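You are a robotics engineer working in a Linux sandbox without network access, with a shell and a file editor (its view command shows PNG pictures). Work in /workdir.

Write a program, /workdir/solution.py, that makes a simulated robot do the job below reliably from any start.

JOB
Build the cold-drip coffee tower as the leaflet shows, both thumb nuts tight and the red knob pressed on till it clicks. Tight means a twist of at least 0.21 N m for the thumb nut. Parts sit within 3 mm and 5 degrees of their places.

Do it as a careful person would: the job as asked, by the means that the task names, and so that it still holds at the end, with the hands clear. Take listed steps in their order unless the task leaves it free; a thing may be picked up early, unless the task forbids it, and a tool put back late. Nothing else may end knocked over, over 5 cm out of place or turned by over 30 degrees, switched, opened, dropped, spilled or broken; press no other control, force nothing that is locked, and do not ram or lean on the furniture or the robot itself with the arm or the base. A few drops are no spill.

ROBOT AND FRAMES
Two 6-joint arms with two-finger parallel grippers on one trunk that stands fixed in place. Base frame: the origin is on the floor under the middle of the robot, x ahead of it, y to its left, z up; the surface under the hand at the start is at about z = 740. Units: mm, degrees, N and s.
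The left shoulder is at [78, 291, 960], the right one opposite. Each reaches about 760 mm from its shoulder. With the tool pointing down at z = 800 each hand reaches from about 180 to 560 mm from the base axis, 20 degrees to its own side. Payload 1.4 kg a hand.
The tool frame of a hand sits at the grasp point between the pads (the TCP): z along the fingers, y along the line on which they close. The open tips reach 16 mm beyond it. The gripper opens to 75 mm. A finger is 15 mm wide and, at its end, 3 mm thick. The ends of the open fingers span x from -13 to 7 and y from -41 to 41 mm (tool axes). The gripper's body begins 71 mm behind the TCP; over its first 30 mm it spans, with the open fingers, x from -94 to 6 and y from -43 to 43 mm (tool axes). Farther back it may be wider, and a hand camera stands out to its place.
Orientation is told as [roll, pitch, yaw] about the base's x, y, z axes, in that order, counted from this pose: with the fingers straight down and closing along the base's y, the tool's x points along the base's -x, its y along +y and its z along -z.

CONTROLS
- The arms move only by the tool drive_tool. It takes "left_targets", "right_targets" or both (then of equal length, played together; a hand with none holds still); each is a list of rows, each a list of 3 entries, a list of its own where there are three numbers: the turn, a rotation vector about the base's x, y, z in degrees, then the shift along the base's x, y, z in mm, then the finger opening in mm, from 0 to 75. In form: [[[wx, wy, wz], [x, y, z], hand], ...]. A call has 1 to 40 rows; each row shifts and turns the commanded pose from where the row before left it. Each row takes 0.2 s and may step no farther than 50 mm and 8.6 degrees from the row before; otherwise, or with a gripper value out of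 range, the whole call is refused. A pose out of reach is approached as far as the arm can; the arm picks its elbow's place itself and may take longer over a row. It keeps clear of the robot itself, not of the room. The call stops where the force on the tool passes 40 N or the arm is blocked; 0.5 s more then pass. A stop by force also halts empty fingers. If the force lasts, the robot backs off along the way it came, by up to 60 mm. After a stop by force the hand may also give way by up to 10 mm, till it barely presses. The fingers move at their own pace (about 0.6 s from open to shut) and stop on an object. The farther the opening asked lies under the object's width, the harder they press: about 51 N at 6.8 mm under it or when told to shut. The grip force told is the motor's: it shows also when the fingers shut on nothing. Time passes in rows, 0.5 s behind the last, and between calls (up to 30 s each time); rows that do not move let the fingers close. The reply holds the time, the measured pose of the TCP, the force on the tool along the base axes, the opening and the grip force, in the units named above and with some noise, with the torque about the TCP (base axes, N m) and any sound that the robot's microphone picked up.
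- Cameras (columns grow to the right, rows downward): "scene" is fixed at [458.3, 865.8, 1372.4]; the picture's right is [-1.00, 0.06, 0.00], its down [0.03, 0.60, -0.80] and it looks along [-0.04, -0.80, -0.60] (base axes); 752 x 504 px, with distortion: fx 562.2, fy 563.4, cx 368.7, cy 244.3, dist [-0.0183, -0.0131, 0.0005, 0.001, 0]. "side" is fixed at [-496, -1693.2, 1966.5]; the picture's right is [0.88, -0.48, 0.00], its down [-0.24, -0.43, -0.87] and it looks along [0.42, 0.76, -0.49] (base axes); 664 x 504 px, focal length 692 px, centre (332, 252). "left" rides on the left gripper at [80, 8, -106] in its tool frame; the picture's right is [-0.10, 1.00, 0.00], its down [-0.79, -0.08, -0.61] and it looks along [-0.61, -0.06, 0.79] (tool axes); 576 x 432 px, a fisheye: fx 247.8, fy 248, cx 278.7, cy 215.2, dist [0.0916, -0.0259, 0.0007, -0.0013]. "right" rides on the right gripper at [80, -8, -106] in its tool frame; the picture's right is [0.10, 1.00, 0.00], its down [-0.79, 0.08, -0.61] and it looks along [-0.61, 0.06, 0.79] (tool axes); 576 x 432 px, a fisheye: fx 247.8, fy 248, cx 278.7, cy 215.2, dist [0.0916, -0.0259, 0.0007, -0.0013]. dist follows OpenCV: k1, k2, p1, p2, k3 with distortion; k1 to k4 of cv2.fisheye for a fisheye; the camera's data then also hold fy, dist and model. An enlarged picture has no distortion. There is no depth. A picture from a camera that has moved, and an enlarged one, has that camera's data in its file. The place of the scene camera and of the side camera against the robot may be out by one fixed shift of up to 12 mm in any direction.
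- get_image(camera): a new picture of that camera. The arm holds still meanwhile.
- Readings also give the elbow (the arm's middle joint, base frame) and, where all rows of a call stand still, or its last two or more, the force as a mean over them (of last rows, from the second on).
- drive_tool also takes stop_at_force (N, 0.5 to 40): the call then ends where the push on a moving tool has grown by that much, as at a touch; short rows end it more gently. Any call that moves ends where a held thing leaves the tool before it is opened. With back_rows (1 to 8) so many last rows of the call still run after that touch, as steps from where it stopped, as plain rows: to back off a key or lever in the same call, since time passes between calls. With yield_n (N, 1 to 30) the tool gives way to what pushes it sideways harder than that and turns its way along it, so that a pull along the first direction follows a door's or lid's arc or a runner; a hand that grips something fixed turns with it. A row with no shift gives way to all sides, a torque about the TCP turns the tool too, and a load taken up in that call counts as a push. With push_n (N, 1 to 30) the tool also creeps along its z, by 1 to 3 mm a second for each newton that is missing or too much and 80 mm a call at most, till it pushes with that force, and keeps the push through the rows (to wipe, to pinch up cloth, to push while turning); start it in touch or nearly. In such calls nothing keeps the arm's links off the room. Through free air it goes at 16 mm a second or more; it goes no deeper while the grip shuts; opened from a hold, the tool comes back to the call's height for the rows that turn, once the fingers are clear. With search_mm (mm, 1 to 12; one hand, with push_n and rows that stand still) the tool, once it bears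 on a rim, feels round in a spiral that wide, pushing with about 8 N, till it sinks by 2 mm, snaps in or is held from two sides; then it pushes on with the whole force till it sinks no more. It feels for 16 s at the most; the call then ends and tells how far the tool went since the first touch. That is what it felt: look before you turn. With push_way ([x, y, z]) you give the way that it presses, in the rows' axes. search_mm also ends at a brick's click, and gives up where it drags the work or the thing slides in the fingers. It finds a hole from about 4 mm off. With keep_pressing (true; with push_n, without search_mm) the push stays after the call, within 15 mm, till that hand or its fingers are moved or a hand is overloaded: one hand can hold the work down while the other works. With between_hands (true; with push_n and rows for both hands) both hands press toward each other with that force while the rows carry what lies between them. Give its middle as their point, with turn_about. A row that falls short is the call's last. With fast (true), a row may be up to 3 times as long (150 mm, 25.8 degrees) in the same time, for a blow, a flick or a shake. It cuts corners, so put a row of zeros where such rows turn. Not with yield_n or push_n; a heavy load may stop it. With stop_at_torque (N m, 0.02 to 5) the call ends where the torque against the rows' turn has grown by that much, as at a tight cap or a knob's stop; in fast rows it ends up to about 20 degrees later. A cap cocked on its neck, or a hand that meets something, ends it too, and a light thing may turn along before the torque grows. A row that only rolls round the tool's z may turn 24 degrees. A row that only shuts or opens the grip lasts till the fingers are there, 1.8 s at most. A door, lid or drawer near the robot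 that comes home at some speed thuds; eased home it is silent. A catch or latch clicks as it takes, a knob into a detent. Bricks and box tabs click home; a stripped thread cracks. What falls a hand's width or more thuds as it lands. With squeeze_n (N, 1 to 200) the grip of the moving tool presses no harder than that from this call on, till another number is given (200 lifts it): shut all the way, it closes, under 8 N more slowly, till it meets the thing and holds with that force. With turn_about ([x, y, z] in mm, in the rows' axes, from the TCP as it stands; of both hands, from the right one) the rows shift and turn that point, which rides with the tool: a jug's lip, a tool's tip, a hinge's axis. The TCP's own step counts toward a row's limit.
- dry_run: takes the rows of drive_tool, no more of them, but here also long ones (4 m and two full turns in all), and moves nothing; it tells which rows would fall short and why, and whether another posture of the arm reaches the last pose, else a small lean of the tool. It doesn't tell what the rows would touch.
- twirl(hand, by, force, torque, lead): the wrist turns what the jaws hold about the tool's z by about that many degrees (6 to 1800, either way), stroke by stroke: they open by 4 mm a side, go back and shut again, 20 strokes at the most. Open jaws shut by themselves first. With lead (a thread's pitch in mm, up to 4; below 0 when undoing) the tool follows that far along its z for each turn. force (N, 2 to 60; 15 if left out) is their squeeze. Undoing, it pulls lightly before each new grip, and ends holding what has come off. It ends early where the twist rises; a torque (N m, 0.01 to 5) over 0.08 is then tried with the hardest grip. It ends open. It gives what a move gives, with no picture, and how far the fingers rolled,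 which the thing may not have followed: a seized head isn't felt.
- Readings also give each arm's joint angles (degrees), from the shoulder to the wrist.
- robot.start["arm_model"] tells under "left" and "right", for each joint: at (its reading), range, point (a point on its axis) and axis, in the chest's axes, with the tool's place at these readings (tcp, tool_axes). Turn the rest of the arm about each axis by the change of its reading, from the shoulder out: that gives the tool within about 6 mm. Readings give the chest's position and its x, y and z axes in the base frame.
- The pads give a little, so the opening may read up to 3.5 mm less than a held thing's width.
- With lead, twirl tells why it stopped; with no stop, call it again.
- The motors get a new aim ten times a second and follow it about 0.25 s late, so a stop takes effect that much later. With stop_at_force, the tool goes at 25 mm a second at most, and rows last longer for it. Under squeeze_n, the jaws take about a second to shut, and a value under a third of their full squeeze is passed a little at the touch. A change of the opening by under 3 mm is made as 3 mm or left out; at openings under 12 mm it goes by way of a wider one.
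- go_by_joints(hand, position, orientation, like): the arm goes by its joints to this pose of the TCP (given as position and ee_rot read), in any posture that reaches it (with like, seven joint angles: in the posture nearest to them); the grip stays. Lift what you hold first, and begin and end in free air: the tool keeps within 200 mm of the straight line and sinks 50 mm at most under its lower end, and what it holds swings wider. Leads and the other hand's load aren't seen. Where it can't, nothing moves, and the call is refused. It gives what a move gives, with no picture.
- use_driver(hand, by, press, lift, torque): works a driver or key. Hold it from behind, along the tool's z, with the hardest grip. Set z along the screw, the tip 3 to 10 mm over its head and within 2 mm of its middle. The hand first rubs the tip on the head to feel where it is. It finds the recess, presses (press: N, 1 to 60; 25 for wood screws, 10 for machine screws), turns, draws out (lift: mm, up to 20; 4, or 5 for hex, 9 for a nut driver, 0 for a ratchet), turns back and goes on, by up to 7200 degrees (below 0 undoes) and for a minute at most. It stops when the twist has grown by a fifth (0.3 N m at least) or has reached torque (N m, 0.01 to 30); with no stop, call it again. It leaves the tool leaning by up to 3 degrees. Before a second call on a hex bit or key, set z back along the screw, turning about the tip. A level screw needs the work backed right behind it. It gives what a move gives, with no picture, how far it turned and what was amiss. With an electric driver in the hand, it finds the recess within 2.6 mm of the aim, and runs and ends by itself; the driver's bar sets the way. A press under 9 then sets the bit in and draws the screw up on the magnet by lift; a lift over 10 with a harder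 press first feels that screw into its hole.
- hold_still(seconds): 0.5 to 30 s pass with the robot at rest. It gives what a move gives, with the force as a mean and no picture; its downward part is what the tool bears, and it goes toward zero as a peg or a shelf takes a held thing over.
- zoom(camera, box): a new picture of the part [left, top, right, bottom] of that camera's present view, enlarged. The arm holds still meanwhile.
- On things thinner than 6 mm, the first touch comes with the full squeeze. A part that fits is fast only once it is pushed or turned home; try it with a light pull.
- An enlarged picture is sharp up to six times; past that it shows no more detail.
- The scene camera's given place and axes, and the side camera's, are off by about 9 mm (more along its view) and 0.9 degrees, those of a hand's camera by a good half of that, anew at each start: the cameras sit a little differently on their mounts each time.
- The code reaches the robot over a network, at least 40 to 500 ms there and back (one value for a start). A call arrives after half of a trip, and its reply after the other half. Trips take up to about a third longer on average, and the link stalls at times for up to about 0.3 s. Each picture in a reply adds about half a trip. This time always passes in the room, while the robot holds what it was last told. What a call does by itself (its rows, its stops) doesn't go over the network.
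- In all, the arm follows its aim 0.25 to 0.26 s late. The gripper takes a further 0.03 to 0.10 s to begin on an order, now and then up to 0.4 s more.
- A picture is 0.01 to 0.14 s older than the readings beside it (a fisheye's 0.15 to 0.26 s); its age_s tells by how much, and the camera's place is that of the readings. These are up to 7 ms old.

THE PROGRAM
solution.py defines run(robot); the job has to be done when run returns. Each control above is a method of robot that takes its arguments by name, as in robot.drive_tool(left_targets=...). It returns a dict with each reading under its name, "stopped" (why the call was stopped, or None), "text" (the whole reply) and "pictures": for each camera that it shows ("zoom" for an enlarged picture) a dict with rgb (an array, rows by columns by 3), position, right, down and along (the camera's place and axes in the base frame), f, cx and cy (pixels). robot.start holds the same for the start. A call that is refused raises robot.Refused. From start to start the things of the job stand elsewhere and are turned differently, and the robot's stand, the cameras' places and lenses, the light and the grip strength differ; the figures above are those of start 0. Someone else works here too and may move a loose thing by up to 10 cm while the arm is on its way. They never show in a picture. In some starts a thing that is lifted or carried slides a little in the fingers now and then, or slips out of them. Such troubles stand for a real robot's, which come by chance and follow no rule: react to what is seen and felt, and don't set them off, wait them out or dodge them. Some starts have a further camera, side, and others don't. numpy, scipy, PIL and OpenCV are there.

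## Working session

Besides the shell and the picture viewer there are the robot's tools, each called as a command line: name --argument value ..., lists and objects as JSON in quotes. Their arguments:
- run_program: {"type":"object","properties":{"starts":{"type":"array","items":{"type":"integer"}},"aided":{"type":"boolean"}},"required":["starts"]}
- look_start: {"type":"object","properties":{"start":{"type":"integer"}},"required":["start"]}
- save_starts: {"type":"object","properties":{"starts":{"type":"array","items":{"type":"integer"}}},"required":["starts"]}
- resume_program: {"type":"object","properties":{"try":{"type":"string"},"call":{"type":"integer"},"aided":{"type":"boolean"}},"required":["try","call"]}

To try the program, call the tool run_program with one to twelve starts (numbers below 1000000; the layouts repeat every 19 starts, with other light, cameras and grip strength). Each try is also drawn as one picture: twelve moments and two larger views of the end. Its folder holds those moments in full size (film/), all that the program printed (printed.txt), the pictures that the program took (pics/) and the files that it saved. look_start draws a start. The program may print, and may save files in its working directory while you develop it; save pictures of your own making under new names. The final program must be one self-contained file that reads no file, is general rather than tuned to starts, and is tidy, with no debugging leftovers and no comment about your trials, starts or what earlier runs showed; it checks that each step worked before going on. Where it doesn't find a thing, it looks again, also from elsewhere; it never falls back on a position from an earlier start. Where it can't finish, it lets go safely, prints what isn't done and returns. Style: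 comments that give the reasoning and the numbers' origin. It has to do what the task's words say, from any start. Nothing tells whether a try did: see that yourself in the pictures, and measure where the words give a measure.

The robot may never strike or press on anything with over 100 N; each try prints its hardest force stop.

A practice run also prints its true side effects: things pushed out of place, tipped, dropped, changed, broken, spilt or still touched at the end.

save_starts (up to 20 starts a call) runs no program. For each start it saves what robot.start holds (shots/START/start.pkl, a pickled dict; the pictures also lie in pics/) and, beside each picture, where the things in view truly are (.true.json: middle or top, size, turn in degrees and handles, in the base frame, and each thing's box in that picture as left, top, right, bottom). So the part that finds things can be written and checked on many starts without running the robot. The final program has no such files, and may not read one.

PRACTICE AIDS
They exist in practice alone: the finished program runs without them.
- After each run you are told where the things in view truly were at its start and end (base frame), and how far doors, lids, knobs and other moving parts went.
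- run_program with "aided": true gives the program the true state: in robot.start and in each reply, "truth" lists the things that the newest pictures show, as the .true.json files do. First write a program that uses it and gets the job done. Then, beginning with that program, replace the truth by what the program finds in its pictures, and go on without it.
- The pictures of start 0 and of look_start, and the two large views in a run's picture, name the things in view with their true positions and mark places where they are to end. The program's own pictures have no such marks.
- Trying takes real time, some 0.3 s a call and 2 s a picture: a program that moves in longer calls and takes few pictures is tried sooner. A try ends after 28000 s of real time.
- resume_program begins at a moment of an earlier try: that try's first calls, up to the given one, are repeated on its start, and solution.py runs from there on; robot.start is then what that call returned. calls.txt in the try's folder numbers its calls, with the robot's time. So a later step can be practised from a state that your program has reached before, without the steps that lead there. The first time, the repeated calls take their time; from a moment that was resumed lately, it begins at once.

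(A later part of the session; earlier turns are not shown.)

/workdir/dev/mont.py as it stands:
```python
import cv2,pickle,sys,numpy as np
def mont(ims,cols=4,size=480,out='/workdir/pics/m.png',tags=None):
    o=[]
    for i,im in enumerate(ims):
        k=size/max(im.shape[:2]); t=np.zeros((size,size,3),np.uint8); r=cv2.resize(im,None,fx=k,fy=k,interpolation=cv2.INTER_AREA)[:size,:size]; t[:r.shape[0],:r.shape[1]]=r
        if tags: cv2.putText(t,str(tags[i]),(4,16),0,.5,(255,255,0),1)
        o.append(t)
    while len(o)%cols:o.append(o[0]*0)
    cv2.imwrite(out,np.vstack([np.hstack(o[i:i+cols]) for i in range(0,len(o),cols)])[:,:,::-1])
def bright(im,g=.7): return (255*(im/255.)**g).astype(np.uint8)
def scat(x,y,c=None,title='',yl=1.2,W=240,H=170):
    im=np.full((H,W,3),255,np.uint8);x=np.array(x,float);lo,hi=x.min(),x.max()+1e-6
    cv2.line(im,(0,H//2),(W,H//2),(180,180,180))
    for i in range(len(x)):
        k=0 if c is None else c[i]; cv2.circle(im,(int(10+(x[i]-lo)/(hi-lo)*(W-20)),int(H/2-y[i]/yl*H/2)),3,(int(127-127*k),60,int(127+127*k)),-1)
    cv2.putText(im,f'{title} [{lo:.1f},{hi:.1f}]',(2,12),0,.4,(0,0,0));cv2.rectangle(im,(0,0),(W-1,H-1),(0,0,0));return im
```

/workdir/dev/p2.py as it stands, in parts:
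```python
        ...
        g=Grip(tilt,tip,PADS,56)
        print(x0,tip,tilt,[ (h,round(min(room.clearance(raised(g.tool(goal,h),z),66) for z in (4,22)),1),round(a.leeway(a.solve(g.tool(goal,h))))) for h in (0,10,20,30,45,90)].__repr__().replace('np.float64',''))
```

run_program --starts '[1,2,4,6,8,9,11,12,14,15,18]' --aided true

```text
start 1: the program ran to its end; ended at 21 s after 35 calls; force stops 0; side effects: none; picture: runs/014_start1/film.png
truly, at the start (base frame, mm): dripper base middle [388.0, -67.0, 852.0], turned 94.0 degrees; long spacer middle [688.0, 201.0, 800.0], turned -106.0 degrees; short spacer middle [660.0, 105.0, 785.0], turned -106.0 degrees; walnut shelf middle [485.0, 146.0, 746.0], turned -89.0 degrees; long spacer middle [674.0, 153.0, 800.0], turned -106.0 degrees; short spacer middle [646.0, 57.0, 785.0], turned -106.0 degrees; walnut shelf middle [359.0, 214.0, 746.0], turned -94.0 degrees; coffee carafe middle [522.0, -110.0, 777.0], turned 167.0 degrees; filter cup middle [535.0, -292.0, 773.0], turned -86.0 degrees; mesh filter middle [490.0, -208.0, 754.0], turned 55.0 degrees; shower disc middle [271.0, -357.0, 748.0], turned 27.0 degrees; seat collar middle [391.0, -324.0, 748.0], turned 128.0 degrees; water reservoir middle [501.0, -464.0, 779.0], turned 177.0 degrees; valve rod middle [632.0, 9.0, 799.0], turned -106.0 degrees; reservoir lid middle [390.0, -225.0, 748.0], turned 79.0 degrees; thumb nut middle [288.0, -19.0, 747.0], turned -8.0 degrees
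truly, at the end (base frame, mm): dripper base middle [388.0, -67.0, 852.0], turned 94.0 degrees; long spacer middle [688.0, 201.0, 800.0], turned -106.0 degrees; short spacer middle [660.0, 105.0, 785.0], turned -106.0 degrees; walnut shelf middle [485.0, 146.0, 746.0], turned -89.0 degrees; long spacer middle [674.0, 153.0, 800.0], turned -106.0 degrees; short spacer middle [646.0, 57.0, 785.0], turned -106.0 degrees; walnut shelf middle [359.0, 214.0, 746.0], turned -94.0 degrees; coffee carafe middle [522.0, -110.0, 777.0], turned 167.0 degrees; filter cup middle [535.0, -292.0, 773.0], turned -86.0 degrees; mesh filter middle [490.0, -208.0, 754.0], turned 55.0 degrees; shower disc middle [271.0, -357.0, 748.0], turned 27.0 degrees; seat collar middle [391.0, -324.0, 748.0], turned 128.0 degrees; water reservoir middle [501.0, -464.0, 779.0], turned 177.0 degrees; valve rod middle [632.0, 9.0, 799.0], turned -106.0 degrees; reservoir lid middle [390.0, -225.0, 748.0], turned 79.0 degrees; thumb nut middle [288.0, -19.0, 747.0], turned -8.0 degrees

start 2: the program ran to its end; ended at 25 s after 35 calls; force stops 0; side effects: none; picture: runs/014_start2/film.png
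truly, at the start (base frame, mm): dripper base middle [395.0, 35.0, 852.0], turned -51.0 degrees; long spacer middle [497.0, 378.0, 800.0], turned -94.0 degrees; short spacer middle [491.0, 279.0, 785.0], turned -94.0 degrees; walnut shelf middle [402.0, 236.0, 746.0], turned -91.0 degrees; long spacer middle [494.0, 329.0, 800.0], turned -94.0 degrees; short spacer middle [488.0, 229.0, 785.0], turned -94.0 degrees; walnut shelf middle [240.0, 265.0, 746.0], turned 65.0 degrees; coffee carafe middle [560.0, -16.0, 777.0], turned 155.0 degrees; filter cup middle [466.0, -162.0, 773.0], turned -111.0 degrees; mesh filter middle [370.0, -267.0, 754.0], turned 126.0 degrees; shower disc middle [269.0, -316.0, 748.0], turned -87.0 degrees; seat collar middle [452.0, -247.0, 748.0], turned -99.0 degrees; water reservoir middle [424.0, -401.0, 779.0], turned 89.0 degrees; valve rod middle [485.0, 179.0, 799.0], turned -94.0 degrees; reservoir lid middle [278.0, -140.0, 748.0], turned -154.0 degrees; thumb nut middle [566.0, 160.0, 747.0], turned -114.0 degrees
truly, at the end (base frame, mm): dripper base middle [395.0, 35.0, 852.0], turned -51.0 degrees; long spacer middle [497.0, 378.0, 800.0], turned -94.0 degrees; short spacer middle [491.0, 279.0, 785.0], turned -94.0 degrees; walnut shelf middle [402.0, 236.0, 746.0], turned -91.0 degrees; long spacer middle [494.0, 329.0, 800.0], turned -94.0 degrees; short spacer middle [488.0, 229.0, 785.0], turned -94.0 degrees; walnut shelf middle [240.0, 265.0, 746.0], turned 65.0 degrees; coffee carafe middle [560.0, -16.0, 777.0], turned 155.0 degrees; filter cup middle [466.0, -162.0, 773.0], turned -111.0 degrees; mesh filter middle [370.0, -267.0, 754.0], turned 126.0 degrees; shower disc middle [269.0, -316.0, 748.0],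 turned -87.0 degrees; seat collar middle [452.0, -247.0, 748.0], turned -99.0 degrees; water reservoir middle [424.0, -401.0, 779.0], turned 89.0 degrees; valve rod middle [485.0, 179.0, 799.0], turned -94.0 degrees; reservoir lid middle [278.0, -140.0, 748.0], turned -154.0 degrees; thumb nut middle [566.0, 160.0, 747.0], turned -114.0 degrees

start 4: the program ran to its end; ended at 19 s after 35 calls; force stops 0; side effects: none; picture: runs/014_start4/film.png
truly, at the start (base frame, mm): dripper base middle [358.0, 4.0, 852.0], turned 1.0 degrees; long spacer middle [566.0, 247.0, 800.0], turned -95.0 degrees; short spacer middle [557.0, 148.0, 785.0], turned -95.0 degrees; walnut shelf middle [467.0, 232.0, 746.0], turned -86.0 degrees; long spacer middle [562.0, 197.0, 800.0], turned -95.0 degrees; short spacer middle [553.0, 98.0, 785.0], turned -95.0 degrees; walnut shelf middle [378.0, 160.0, 746.0], turned -92.0 degrees; coffee carafe middle [525.0, -50.0, 777.0], turned 125.0 degrees; filter cup middle [527.0, -322.0, 773.0], turned -176.0 degrees; mesh filter middle [506.0, -208.0, 754.0], turned -150.0 degrees; shower disc middle [273.0, -304.0, 748.0], turned 152.0 degrees; seat collar middle [379.0, -455.0, 748.0], turned 61.0 degrees; water reservoir middle [430.0, -342.0, 779.0], turned 136.0 degrees; valve rod middle [548.0, 48.0, 799.0], turned -95.0 degrees; reservoir lid middle [316.0, -105.0, 748.0], turned -98.0 degrees; thumb nut middle [243.0, 326.0, 747.0], turned 110.0 degrees
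truly, at the end (base frame, mm): dripper base middle [358.0, 4.0, 852.0], turned 1.0 degrees; long spacer middle [566.0, 247.0, 800.0], turned -95.0 degrees; short spacer middle [557.0, 148.0, 785.0], turned -95.0 degrees; walnut shelf middle [467.0, 232.0, 746.0], turned -86.0 degrees; long spacer middle [562.0, 197.0, 800.0], turned -95.0 degrees; short spacer middle [553.0, 98.0, 785.0], turned -95.0 degrees; walnut shelf middle [378.0, 160.0, 746.0], turned -92.0 degrees; coffee carafe middle [525.0, -50.0, 777.0], turned 125.0 degrees; filter cup middle [527.0, -322.0, 773.0], turned -176.0 degrees; mesh filter middle [506.0, -208.0, 754.0], turned -150.0 degrees; shower disc middle [273.0, -304.0, 748.0], turned 152.0 degrees; seat collar middle [379.0, -455.0, 748.0], turned 61.0 degrees; water reservoir middle [430.0, -342.0, 779.0], turned 136.0 degrees; valve rod middle [548.0, 48.0, 799.0], turned -95.0 degrees; reservoir lid middle [316.0, -105.0, 748.0], turned -98.0 degrees; thumb nut middle [243.0, 326.0, 747.0], turned 110.0 degrees

start 6: the program ran to its end; ended at 25 s after 35 calls; force stops 0; side effects: none; picture: runs/014_start6/film.png
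truly, at the start (base frame, mm): dripper base middle [361.0, -28.0, 852.0], turned 6.0 degrees; long spacer middle [582.0, 280.0, 800.0], turned -79.0 degrees; short spacer middle [601.0, 182.0, 785.0], turned -79.0 degrees; walnut shelf middle [481.0, 293.0, 746.0], turned 89.0 degrees; long spacer middle [591.0, 231.0, 800.0], turned -79.0 degrees; short spacer middle [611.0, 133.0, 785.0], turned -79.0 degrees; walnut shelf middle [293.0, 190.0, 746.0], turned 116.0 degrees; coffee carafe middle [487.0, -140.0, 777.0], turned -90.0 degrees; filter cup middle [492.0, -239.0, 773.0], turned -85.0 degrees; mesh filter middle [473.0, 136.0, 754.0], turned -79.0 degrees; shower disc middle [406.0, -217.0, 748.0], turned -97.0 degrees; seat collar middle [371.0, -329.0, 748.0], turned -24.0 degrees; water reservoir middle [403.0, -421.0, 779.0], turned -43.0 degrees; valve rod middle [620.0, 84.0, 799.0], turned -79.0 degrees; reservoir lid middle [274.0, -198.0, 748.0], turned -26.0 degrees; thumb nut middle [521.0, 435.0, 747.0], turned 74.0 degrees
truly, at the end (base frame, mm): dripper base middle [361.0, -28.0, 852.0], turned 6.0 degrees; long spacer middle [582.0, 280.0, 800.0], turned -79.0 degrees; short spacer middle [601.0, 182.0, 785.0], turned -79.0 degrees; walnut shelf middle [481.0, 293.0, 746.0], turned 89.0 degrees; long spacer middle [591.0, 231.0, 800.0], turned -79.0 degrees; short spacer middle [611.0, 133.0, 785.0], turned -79.0 degrees; walnut shelf middle [293.0, 190.0, 746.0], turned 116.0 degrees; coffee carafe middle [487.0, -140.0, 777.0], turned -90.0 degrees; filter cup middle [492.0, -239.0, 773.0], turned -85.0 degrees; mesh filter middle [473.0, 136.0, 754.0], turned -79.0 degrees; shower disc middle [406.0, -217.0, 748.0], turned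 -97.0 degrees; seat collar middle [371.0, -329.0, 748.0], turned -24.0 degrees; water reservoir middle [403.0, -421.0, 779.0], turned -43.0 degrees; valve rod middle [620.0, 84.0, 799.0], turned -79.0 degrees; reservoir lid middle [274.0, -198.0, 748.0], turned -26.0 degrees; thumb nut middle [521.0, 435.0, 747.0], turned 74.0 degrees

start 8: the program ran to its end; ended at 22 s after 35 calls; force stops 0; side effects: none; picture: runs/014_start8/film.png
truly, at the start (base frame, mm): dripper base middle [307.0, -106.0, 852.0], turned -3.0 degrees; long spacer middle [553.0, 189.0, 800.0], turned -75.0 degrees; short spacer middle [578.0, 92.0, 785.0], turned -75.0 degrees; walnut shelf middle [383.0, 245.0, 746.0], turned 105.0 degrees; long spacer middle [566.0, 141.0, 800.0], turned -75.0 degrees; short spacer middle [591.0, 44.0, 785.0], turned -75.0 degrees; walnut shelf middle [277.0, 180.0, 746.0], turned -81.0 degrees; coffee carafe middle [480.0, -401.0, 777.0], turned -71.0 degrees; filter cup middle [345.0, -239.0, 773.0], turned 84.0 degrees; mesh filter middle [466.0, -8.0, 754.0], turned 154.0 degrees; shower disc middle [456.0, -308.0, 748.0], turned -94.0 degrees; seat collar middle [351.0, -334.0, 748.0], turned -138.0 degrees; water reservoir middle [460.0, -169.0, 779.0], turned -45.0 degrees; valve rod middle [604.0, -4.0, 799.0], turned -75.0 degrees; reservoir lid middle [337.0, 42.0, 748.0], turned -145.0 degrees; thumb nut middle [192.0, 188.0, 747.0], turned -165.0 degrees
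truly, at the end (base frame, mm): dripper base middle [307.0, -106.0, 852.0], turned -3.0 degrees; long spacer middle [553.0, 189.0, 800.0], turned -75.0 degrees; short spacer middle [578.0, 92.0, 785.0], turned -75.0 degrees; walnut shelf middle [383.0, 245.0, 746.0], turned 105.0 degrees; long spacer middle [566.0, 141.0, 800.0], turned -75.0 degrees; short spacer middle [591.0, 44.0, 785.0], turned -75.0 degrees; walnut shelf middle [277.0, 180.0, 746.0], turned -81.0 degrees; coffee carafe middle [480.0, -401.0, 777.0], turned -71.0 degrees; filter cup middle [345.0, -239.0, 773.0], turned 84.0 degrees; mesh filter middle [466.0, -8.0, 754.0], turned 154.0 degrees; shower disc middle [456.0, -308.0, 748.0], turned -94.0 degrees; seat collar middle [351.0, -334.0, 748.0], turned -138.0 degrees; water reservoir middle [460.0, -169.0, 779.0], turned -45.0 degrees; valve rod middle [604.0, -4.0, 799.0], turned -75.0 degrees; reservoir lid middle [337.0, 42.0, 748.0], turned -145.0 degrees; thumb nut middle [192.0, 188.0, 747.0], turned -165.0 degrees

start 9: the program ran to its end; ended at 36 s after 35 calls; force stops 0; side effects: none; picture: runs/014_start9/film.png
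truly, at the start (base frame, mm): dripper base middle [447.0, -75.0, 852.0], turned -91.0 degrees; long spacer middle [528.0, 277.0, 800.0], turned -87.0 degrees; short spacer middle [534.0, 177.0, 785.0], turned -87.0 degrees; walnut shelf middle [437.0, 162.0, 746.0], turned -92.0 degrees; long spacer middle [531.0, 227.0, 800.0], turned -87.0 degrees; short spacer middle [537.0, 127.0, 785.0], turned -87.0 degrees; walnut shelf middle [269.0, -86.0, 746.0], turned -98.0 degrees; coffee carafe middle [572.0, -33.0, 777.0], turned -139.0 degrees; filter cup middle [507.0, -256.0, 773.0], turned 114.0 degrees; mesh filter middle [347.0, -414.0, 754.0], turned -16.0 degrees; shower disc middle [447.0, -370.0, 748.0], turned -87.0 degrees; seat collar middle [413.0, -506.0, 748.0], turned 99.0 degrees; water reservoir middle [541.0, -444.0, 779.0], turned 164.0 degrees; valve rod middle [540.0, 77.0, 799.0], turned -87.0 degrees; reservoir lid middle [365.0, -221.0, 748.0], turned -119.0 degrees; thumb nut middle [667.0, -57.0, 747.0], turned -91.0 degrees
truly, at the end (base frame, mm): dripper base middle [447.0, -75.0, 852.0], turned -91.0 degrees; long spacer middle [528.0, 277.0, 800.0], turned -87.0 degrees; short spacer middle [534.0, 177.0, 785.0], turned -87.0 degrees; walnut shelf middle [437.0, 162.0, 746.0], turned -92.0 degrees; long spacer middle [531.0, 227.0, 800.0], turned -87.0 degrees; short spacer middle [537.0, 127.0, 785.0], turned -87.0 degrees; walnut shelf middle [269.0, -86.0, 746.0], turned -98.0 degrees; coffee carafe middle [572.0, -33.0, 777.0], turned -139.0 degrees; filter cup middle [507.0, -256.0, 773.0], turned 114.0 degrees; mesh filter middle [347.0, -414.0, 754.0], turned -16.0 degrees; shower disc middle [447.0, -370.0, 748.0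], turned -87.0 degrees; seat collar middle [413.0, -506.0, 748.0], turned 99.0 degrees; water reservoir middle [541.0, -444.0, 779.0], turned 164.0 degrees; valve rod middle [540.0, 77.0, 799.0], turned -87.0 degrees; reservoir lid middle [365.0, -221.0, 748.0], turned -119.0 degrees; thumb nut middle [667.0, -57.0, 747.0], turned -91.0 degrees

start 11: the program ran to its end; ended at 26 s after 35 calls; force stops 0; side effects: none; picture: runs/014_start11/film.png
truly, at the start (base frame, mm): dripper base middle [446.0, 27.0, 852.0], turned 154.0 degrees; long spacer middle [595.0, 324.0, 800.0], turned -78.0 degrees; short spacer middle [615.0, 226.0, 785.0], turned -78.0 degrees; walnut shelf middle [475.0, 241.0, 746.0], turned 108.0 degrees; long spacer middle [605.0, 275.0, 800.0], turned -78.0 degrees; short spacer middle [625.0, 177.0, 785.0], turned -78.0 degrees; walnut shelf middle [274.0, 198.0, 746.0], turned -103.0 degrees; coffee carafe middle [644.0, 31.0, 777.0], turned 110.0 degrees; filter cup middle [549.0, -247.0, 773.0], turned -85.0 degrees; mesh filter middle [268.0, -16.0, 754.0], turned 29.0 degrees; shower disc middle [516.0, -139.0, 748.0], turned -93.0 degrees; seat collar middle [327.0, -305.0, 748.0], turned -101.0 degrees; water reservoir middle [514.0, -332.0, 779.0], turned 157.0 degrees; valve rod middle [635.0, 128.0, 799.0], turned -78.0 degrees; reservoir lid middle [437.0, -232.0, 748.0], turned -101.0 degrees; thumb nut middle [249.0, 345.0, 747.0], turned -43.0 degrees
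truly, at the end (base frame, mm): dripper base middle [446.0, 27.0, 852.0], turned 154.0 degrees; long spacer middle [595.0, 324.0, 800.0], turned -78.0 degrees; short spacer middle [615.0, 226.0, 785.0], turned -78.0 degrees; walnut shelf middle [475.0, 241.0, 746.0], turned 108.0 degrees; long spacer middle [605.0, 275.0, 800.0], turned -78.0 degrees; short spacer middle [625.0, 177.0, 785.0], turned -78.0 degrees; walnut shelf middle [274.0, 198.0, 746.0], turned -103.0 degrees; coffee carafe middle [644.0, 31.0, 777.0], turned 110.0 degrees; filter cup middle [549.0, -247.0, 773.0], turned -85.0 degrees; mesh filter middle [268.0, -16.0, 754.0], turned 29.0 degrees; shower disc middle [516.0, -139.0, 748.0], turned -93.0 degrees; seat collar middle [327.0, -305.0, 748.0], turned -101.0 degrees; water reservoir middle [514.0, -332.0, 779.0], turned 157.0 degrees; valve rod middle [635.0, 128.0, 799.0], turned -78.0 degrees; reservoir lid middle [437.0, -232.0, 748.0], turned -101.0 degrees; thumb nut middle [249.0, 345.0, 747.0], turned -43.0 degrees

start 12: the program ran to its end; ended at 22 s after 35 calls; force stops 0; side effects: none; picture: runs/014_start12/film.png
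truly, at the start (base frame, mm): dripper base middle [580.0, -5.0, 852.0], turned -175.0 degrees; long spacer middle [542.0, 353.0, 800.0], turned -84.0 degrees; short spacer middle [552.0, 253.0, 785.0], turned -84.0 degrees; walnut shelf middle [447.0, 229.0, 746.0], turned -90.0 degrees; long spacer middle [547.0, 303.0, 800.0], turned -84.0 degrees; short spacer middle [558.0, 204.0, 785.0], turned -84.0 degrees; walnut shelf middle [344.0, 163.0, 746.0], turned 83.0 degrees; coffee carafe middle [507.0, -116.0, 777.0], turned 13.0 degrees; filter cup middle [388.0, -146.0, 773.0], turned 153.0 degrees; mesh filter middle [331.0, -441.0, 754.0], turned -19.0 degrees; shower disc middle [312.0, -48.0, 748.0], turned -161.0 degrees; seat collar middle [422.0, -246.0, 748.0], turned 74.0 degrees; water reservoir middle [314.0, -259.0, 779.0], turned -163.0 degrees; valve rod middle [563.0, 154.0, 799.0], turned -84.0 degrees; reservoir lid middle [401.0, 19.0, 748.0], turned -67.0 degrees; thumb nut middle [310.0, 327.0, 747.0], turned -176.0 degrees
truly, at the end (base frame, mm): dripper base middle [580.0, -5.0, 852.0], turned -175.0 degrees; long spacer middle [542.0, 353.0, 800.0], turned -84.0 degrees; short spacer middle [552.0, 253.0, 785.0], turned -84.0 degrees; walnut shelf middle [447.0, 229.0, 746.0], turned -90.0 degrees; long spacer middle [547.0, 303.0, 800.0], turned -84.0 degrees; short spacer middle [558.0, 204.0, 785.0], turned -84.0 degrees; walnut shelf middle [344.0, 163.0, 746.0], turned 83.0 degrees; coffee carafe middle [507.0, -116.0, 777.0], turned 13.0 degrees; filter cup middle [388.0, -146.0, 773.0], turned 153.0 degrees; mesh filter middle [331.0, -441.0, 754.0], turned -19.0 degrees; shower disc middle [312.0, -48.0, 748.0], turned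 -161.0 degrees; seat collar middle [422.0, -246.0, 748.0], turned 74.0 degrees; water reservoir middle [314.0, -259.0, 779.0], turned -163.0 degrees; valve rod middle [563.0, 154.0, 799.0], turned -84.0 degrees; reservoir lid middle [401.0, 19.0, 748.0], turned -67.0 degrees; thumb nut middle [310.0, 327.0, 747.0], turned -176.0 degrees

start 14: the program ran to its end; ended at 30 s after 35 calls; force stops 0; side effects: none; picture: runs/014_start14/film.png
truly, at the start (base frame, mm): dripper base middle [290.0, 71.0, 852.0], turned -172.0 degrees; long spacer middle [570.0, 347.0, 800.0], turned -107.0 degrees; short spacer middle [541.0, 251.0, 785.0], turned -107.0 degrees; walnut shelf middle [391.0, 236.0, 746.0], turned -85.0 degrees; long spacer middle [555.0, 299.0, 800.0], turned -107.0 degrees; short spacer middle [526.0, 203.0, 785.0], turned -107.0 degrees; walnut shelf middle [286.0, 290.0, 746.0], turned 95.0 degrees; coffee carafe middle [390.0, -118.0, 777.0], turned 20.0 degrees; filter cup middle [451.0, 51.0, 773.0], turned -86.0 degrees; mesh filter middle [530.0, 69.0, 754.0], turned -5.0 degrees; shower disc middle [217.0, -229.0, 748.0], turned 105.0 degrees; seat collar middle [399.0, -206.0, 748.0], turned -23.0 degrees; water reservoir middle [459.0, -376.0, 779.0], turned -27.0 degrees; valve rod middle [511.0, 156.0, 799.0], turned -107.0 degrees; reservoir lid middle [253.0, -64.0, 748.0], turned 53.0 degrees; thumb nut middle [437.0, 361.0, 747.0], turned 4.0 degrees
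truly, at the end (base frame, mm): dripper base middle [290.0, 71.0, 852.0], turned -172.0 degrees; long spacer middle [570.0, 347.0, 800.0], turned -107.0 degrees; short spacer middle [541.0, 251.0, 785.0], turned -107.0 degrees; walnut shelf middle [391.0, 236.0, 746.0], turned -85.0 degrees; long spacer middle [555.0, 299.0, 800.0], turned -107.0 degrees; short spacer middle [526.0, 203.0, 785.0], turned -107.0 degrees; walnut shelf middle [286.0, 290.0, 746.0], turned 95.0 degrees; coffee carafe middle [390.0, -118.0, 777.0], turned 20.0 degrees; filter cup middle [451.0, 51.0, 773.0], turned -86.0 degrees; mesh filter middle [530.0, 69.0, 754.0], turned -5.0 degrees; shower disc middle [217.0, -229.0, 748.0], turned 105.0 degrees; seat collar middle [399.0, -206.0, 748.0], turned -23.0 degrees; water reservoir middle [459.0, -376.0, 779.0], turned -27.0 degrees; valve rod middle [511.0, 156.0, 799.0], turned -107.0 degrees; reservoir lid middle [253.0, -64.0, 748.0], turned 53.0 degrees; thumb nut middle [437.0, 361.0, 747.0], turned 4.0 degrees

start 15: the program ran to its end; ended at 21 s after 35 calls; force stops 0; side effects: none; picture: runs/014_start15/film.png
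truly, at the start (base frame, mm): dripper base middle [365.0, 100.0, 852.0], turned -98.0 degrees; long spacer middle [492.0, 425.0, 800.0], turned -90.0 degrees; short spacer middle [492.0, 325.0, 785.0], turned -90.0 degrees; walnut shelf middle [327.0, 282.0, 746.0], turned 148.0 degrees; long spacer middle [492.0, 375.0, 800.0], turned -90.0 degrees; short spacer middle [492.0, 275.0, 785.0], turned -90.0 degrees; walnut shelf middle [647.0, 215.0, 746.0], turned -69.0 degrees; coffee carafe middle [211.0, -25.0, 777.0], turned 166.0 degrees; filter cup middle [306.0, -63.0, 773.0], turned 146.0 degrees; mesh filter middle [496.0, 133.0, 754.0], turned 102.0 degrees; shower disc middle [367.0, -160.0, 748.0], turned 0.0 degrees; seat collar middle [418.0, -257.0, 748.0], turned -78.0 degrees; water reservoir middle [441.0, -72.0, 779.0], turned -15.0 degrees; valve rod middle [492.0, 225.0, 799.0], turned -90.0 degrees; reservoir lid middle [285.0, -310.0, 748.0], turned 64.0 degrees; thumb nut middle [232.0, 57.0, 747.0], turned 166.0 degrees
truly, at the end (base frame, mm): dripper base middle [365.0, 100.0, 852.0], turned -98.0 degrees; long spacer middle [492.0, 425.0, 800.0], turned -90.0 degrees; short spacer middle [492.0, 325.0, 785.0], turned -90.0 degrees; walnut shelf middle [327.0, 282.0, 746.0], turned 148.0 degrees; long spacer middle [492.0, 375.0, 800.0], turned -90.0 degrees; short spacer middle [492.0, 275.0, 785.0], turned -90.0 degrees; walnut shelf middle [647.0, 215.0, 746.0], turned -69.0 degrees; coffee carafe middle [211.0, -25.0, 777.0], turned 166.0 degrees; filter cup middle [306.0, -63.0, 773.0], turned 146.0 degrees; mesh filter middle [496.0, 133.0, 754.0], turned 102.0 degrees; shower disc middle [367.0, -160.0, 748.0], turned 0.0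 degrees; seat collar middle [418.0, -257.0, 748.0], turned -78.0 degrees; water reservoir middle [441.0, -72.0, 779.0], turned -15.0 degrees; valve rod middle [492.0, 225.0, 799.0], turned -90.0 degrees; reservoir lid middle [285.0, -310.0, 748.0], turned 64.0 degrees; thumb nut middle [232.0, 57.0, 747.0], turned 166.0 degrees

start 18: the program ran to its end; ended at 23 s after 35 calls; force stops 0; side effects: none; picture: runs/014_start18/film.png
truly, at the start (base frame, mm): dripper base middle [398.0, -16.0, 852.0], turned -22.0 degrees; long spacer middle [480.0, 334.0, 800.0], turned -92.0 degrees; short spacer middle [476.0, 234.0, 785.0], turned -92.0 degrees; walnut shelf middle [561.0, 101.0, 746.0], turned 87.0 degrees; long spacer middle [478.0, 284.0, 800.0], turned -92.0 degrees; short spacer middle [474.0, 184.0, 785.0], turned -92.0 degrees; walnut shelf middle [292.0, 181.0, 746.0], turned -123.0 degrees; coffee carafe middle [411.0, -367.0, 777.0], turned -62.0 degrees; filter cup middle [576.0, -47.0, 773.0], turned 67.0 degrees; mesh filter middle [352.0, -177.0, 754.0], turned 70.0 degrees; shower disc middle [342.0, -269.0, 748.0], turned 31.0 degrees; seat collar middle [242.0, -264.0, 748.0], turned 161.0 degrees; water reservoir middle [355.0, -499.0, 779.0], turned -156.0 degrees; valve rod middle [472.0, 134.0, 799.0], turned -92.0 degrees; reservoir lid middle [246.0, -128.0, 748.0], turned -78.0 degrees; thumb nut middle [402.0, 199.0, 747.0], turned -121.0 degrees
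truly, at the end (base frame, mm): dripper base middle [398.0, -16.0, 852.0], turned -22.0 degrees; long spacer middle [480.0, 334.0, 800.0], turned -92.0 degrees; short spacer middle [476.0, 234.0, 785.0], turned -92.0 degrees; walnut shelf middle [561.0, 101.0, 746.0], turned 87.0 degrees; long spacer middle [478.0, 284.0, 800.0], turned -92.0 degrees; short spacer middle [474.0, 184.0, 785.0], turned -92.0 degrees; walnut shelf middle [292.0, 181.0, 746.0], turned -123.0 degrees; coffee carafe middle [411.0, -367.0, 777.0], turned -62.0 degrees; filter cup middle [576.0, -47.0, 773.0], turned 67.0 degrees; mesh filter middle [352.0, -177.0, 754.0], turned 70.0 degrees; shower disc middle [342.0, -269.0, 748.0], turned 31.0 degrees; seat collar middle [242.0, -264.0, 748.0], turned 161.0 degrees; water reservoir middle [355.0, -499.0, 779.0], turned -156.0 degrees; valve rod middle [472.0, 134.0, 799.0], turned -92.0 degrees; reservoir lid middle [246.0, -128.0, 748.0], turned -78.0 degrees; thumb nut middle [402.0, 199.0, 747.0], turned -121.0 degrees
```

```bash
cd /workdir; for n in 1 2 4 6 8 9 11 12 14 15 18; do echo "== $n"; grep -E "fingers|bounds|shift|STOP|SHORT" runs/014_start$n/log.txt | sed -E 's/^\[[^]]*\]//; s/np.float64//g; s/ n[0-9]+ d.*//' | awk '/fingers/{printf "%s %s;",$5,$6;next}{print}'; cp runs/014_start$n/lay.pkl dev/lay$n.pkl; done; tail -1 runs/014_start18/log.txt
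```

```text
== 1
 SHORT , 15.3, 0.0, 83.4, 79.9, 89.9, 17.0]
ok q0.99;ok q0.97;ok q0.96;ok q0.99; bounds ((187.0), (587.0), (-552.5), (437.5)) missing ['shelf 2']
 shift[12.6  4.3] turn1.3 base:1.7 long 2:362.7 long 1:352.3 carafe:0.9 shelf 1:2.9 cup:1.8 mesh:1.2 short 2:339.3 short 1:328.6 disc:1.5 collar:0.3 nut 1:2.3 nut 2:360.7 reservoir:1.6 valve:316.7 lid:0.3
== 2
 SHORT nt 4 at its end (1 is at the shoulder); short by 24.0 mm and 0.0 degrees)
ok q0.99;ok q0.99;ok q0.98;ok q0.97; bounds ((149.5), (549.5), (-570.5), (419.5)) missing []
 shift[-5.8 -4.3] turn-0.7 base:0.3 long 2:1.9 long 1:0.8 carafe:0.9 shelf 1:0.8 cup:1.2 mesh:1.6 short 2:0.6 short 1:0.4 disc:1.3 shelf 2:1.4 collar:0.5 nut 1:0.8 nut 2:82.9 reservoir:1.9 valve:0.9 lid:0.7
== 4
 SHORT .8, 12.0, 0.0, 81.0, 85.2, 89.9, 28.1]
ok q0.98;ok q0.98;ok q1.00;ok q0.99; bounds ((199.0), (599.0), (-579.5), (410.5)) missing []
 shift[ 1.7 -1.1] turn0.3 base:1.1 long 2:2.0 long 1:1.7 carafe:0.3 shelf 1:0.9 cup:1.7 mesh:1.3 short 2:1.0 short 1:0.9 disc:2.9 shelf 2:1.4 collar:2.3 nut 1:132.7 nut 2:3.1 reservoir:1.6 valve:1.4 lid:1.1
== 6
 SHORT nt 4 at its end (1 is at the shoulder); short by 26.0 mm and 0.0 degrees)
ok q0.97;ok q0.75;ok q0.99;ok q0.98; bounds ((136.0), (536.0), (-524.0), (466.0)) missing []
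 shift[-1.9  8. ] turn1.5 base:1.1 long 2:2.0 long 1:2.0 carafe:1.2 shelf 1:1.9 cup:2.4 mesh:1.0 short 2:1.6 short 1:1.1 disc:1.9 shelf 2:1.6 collar:1.8 nut 1:328.8 nut 2:3.4 reservoir:3.1 valve:1.6 lid:2.3
== 8
 SHORT int 4 at its end (1 is at the shoulder); short by 19.0 mm and 0.0 degrees)
ok q0.96;ok q0.98;ok q1.00;ok q0.99; bounds ((134.5), (534.5), (-632.0), (358.0)) missing []
 shift[9.2 5.5] turn1.0 base:0.1 long 2:1.0 long 1:0.5 carafe:0.8 shelf 1:0.3 cup:1.1 mesh:0.7 short 2:1.2 short 1:0.7 disc:0.9 shelf 2:0.5 collar:1.0 nut 1:302.8 nut 2:0.8 reservoir:1.0 valve:0.3 lid:0.8
== 9
 SHORT t 4 at its end (1 is at the shoulder); short by 24.0 mm and 0.0 degrees)
ok q0.94;ok q0.98;ok q0.97;ok q0.98; bounds ((212.5), (612.5), (-614.0), (376.0)) missing []
 shift[-8.3 -3.7] turn-0.6 base:0.2 long 2:2.2 long 1:1.8 carafe:0.4 shelf 1:1.1 cup:1.5 mesh:2.1 short 2:1.7 short 1:1.2 disc:1.6 shelf 2:1.2 collar:2.2 nut 1:408.1 nut 2:0.4 reservoir:1.9 valve:1.9 lid:0.9
== 11
 SHORT oint 4 at its end (1 is at the shoulder); short by 22.0 mm and 0.0 degrees)
ok q0.97;ok q0.96;ok q0.99;ok q0.96; bounds ((196.0), (596.0), (-507.5), (482.5)) missing []
 shift[ 4.  -3.4] turn-0.2 base:0.3 long 2:1.4 long 1:1.4 carafe:0.8 shelf 1:0.6 cup:1.6 mesh:1.2 short 2:1.1 short 1:1.3 disc:1.3 shelf 2:0.7 collar:2.4 nut 1:160.3 nut 2:1.5 reservoir:2.5 valve:1.4 lid:1.3
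== 12
 SHORT nt 4 at its end (1 is at the shoulder); short by 23.0 mm and 0.0 degrees)
ok q0.98;ok q0.95;ok q0.98;ok q0.98; bounds ((178.0), (578.0), (-564.5), (425.5)) missing []
 shift[  7.1 -18.9] turn-2.0 base:1.4 long 2:1.3 long 1:1.5 carafe:0.6 shelf 1:1.0 cup:0.9 mesh:3.4 short 2:1.8 short 1:0.6 disc:0.6 shelf 2:1.1 collar:1.9 nut 1:1.7 nut 2:339.5 reservoir:1.4 valve:1.2 lid:0.1
== 14
 SHORT int 4 at its end (1 is at the shoulder); short by 8.0 mm and 0.0 degrees)
ok q0.99;ok q0.95;ok q0.96;ok q0.99; bounds ((115.0), (515.0), (-381.5), (608.5)) missing ['mesh']
 shift[1.2 3.4] turn0.8 base:0.5 long 2:1.0 long 1:1.1 carafe:0.9 shelf 1:2.1 cup:0.7 short 2:0.9 short 1:1.0 disc:1.3 shelf 2:1.1 collar:1.2 nut 1:162.3 nut 2:1.4 reservoir:1.2 valve:0.5 lid:0.9
== 15
 SHORT int 4 at its end (1 is at the shoulder); short by 10.0 mm and 0.0 degrees)
ok q0.99;ok q0.99;ok q0.99;ok q0.98; bounds ((145.0), (545.0), (-444.5), (545.5)) missing []
 shift[-6.6  0.2] turn0.4 base:0.2 long 2:0.7 long 1:0.5 carafe:0.6 shelf 1:0.3 cup:0.5 mesh:0.4 short 2:0.6 short 1:0.5 disc:1.0 shelf 2:0.7 collar:1.1 nut 1:431.8 nut 2:0.1 reservoir:0.6 valve:0.6 lid:0.5
== 18
 SHORT int 4 at its end (1 is at the shoulder); short by 20.0 mm and 0.0 degrees)
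ok q0.99;ok q0.97;ok q0.99;ok q0.98; bounds ((116.5), (516.5), (-590.0), (400.0)) missing []
 shift[3.7 5.5] turn1.3 base:1.3 long 2:1.4 long 1:1.2 carafe:2.0 shelf 1:1.2 cup:0.5 mesh:1.1 short 2:1.1 short 1:1.1 disc:0.8 shelf 2:0.9 collar:1.3 nut 1:1.2 nut 2:197.6 reservoir:1.8 valve:1.3 lid:1.0
[35 t21 r131] right [-1.56 -0.38  0.38  2.87 -0.68  1.04] [2.13 1.29 0.29]
```

```bash
cd /workdir; python3 - <<'E'
import sys; sys.path.insert(0,'dev')
from mont import *
ims=[]
for r,ns in (('014_start1',(5,11,12,13)),('014_start14',(5,11,12,13))):
    for n in ns: ims.append(cv2.imread(f'runs/{r}/v/{n:03d}.jpg')[:,:,::-1])
mont(ims,cols=4,size=440)
E
```

```text
(no output)
```

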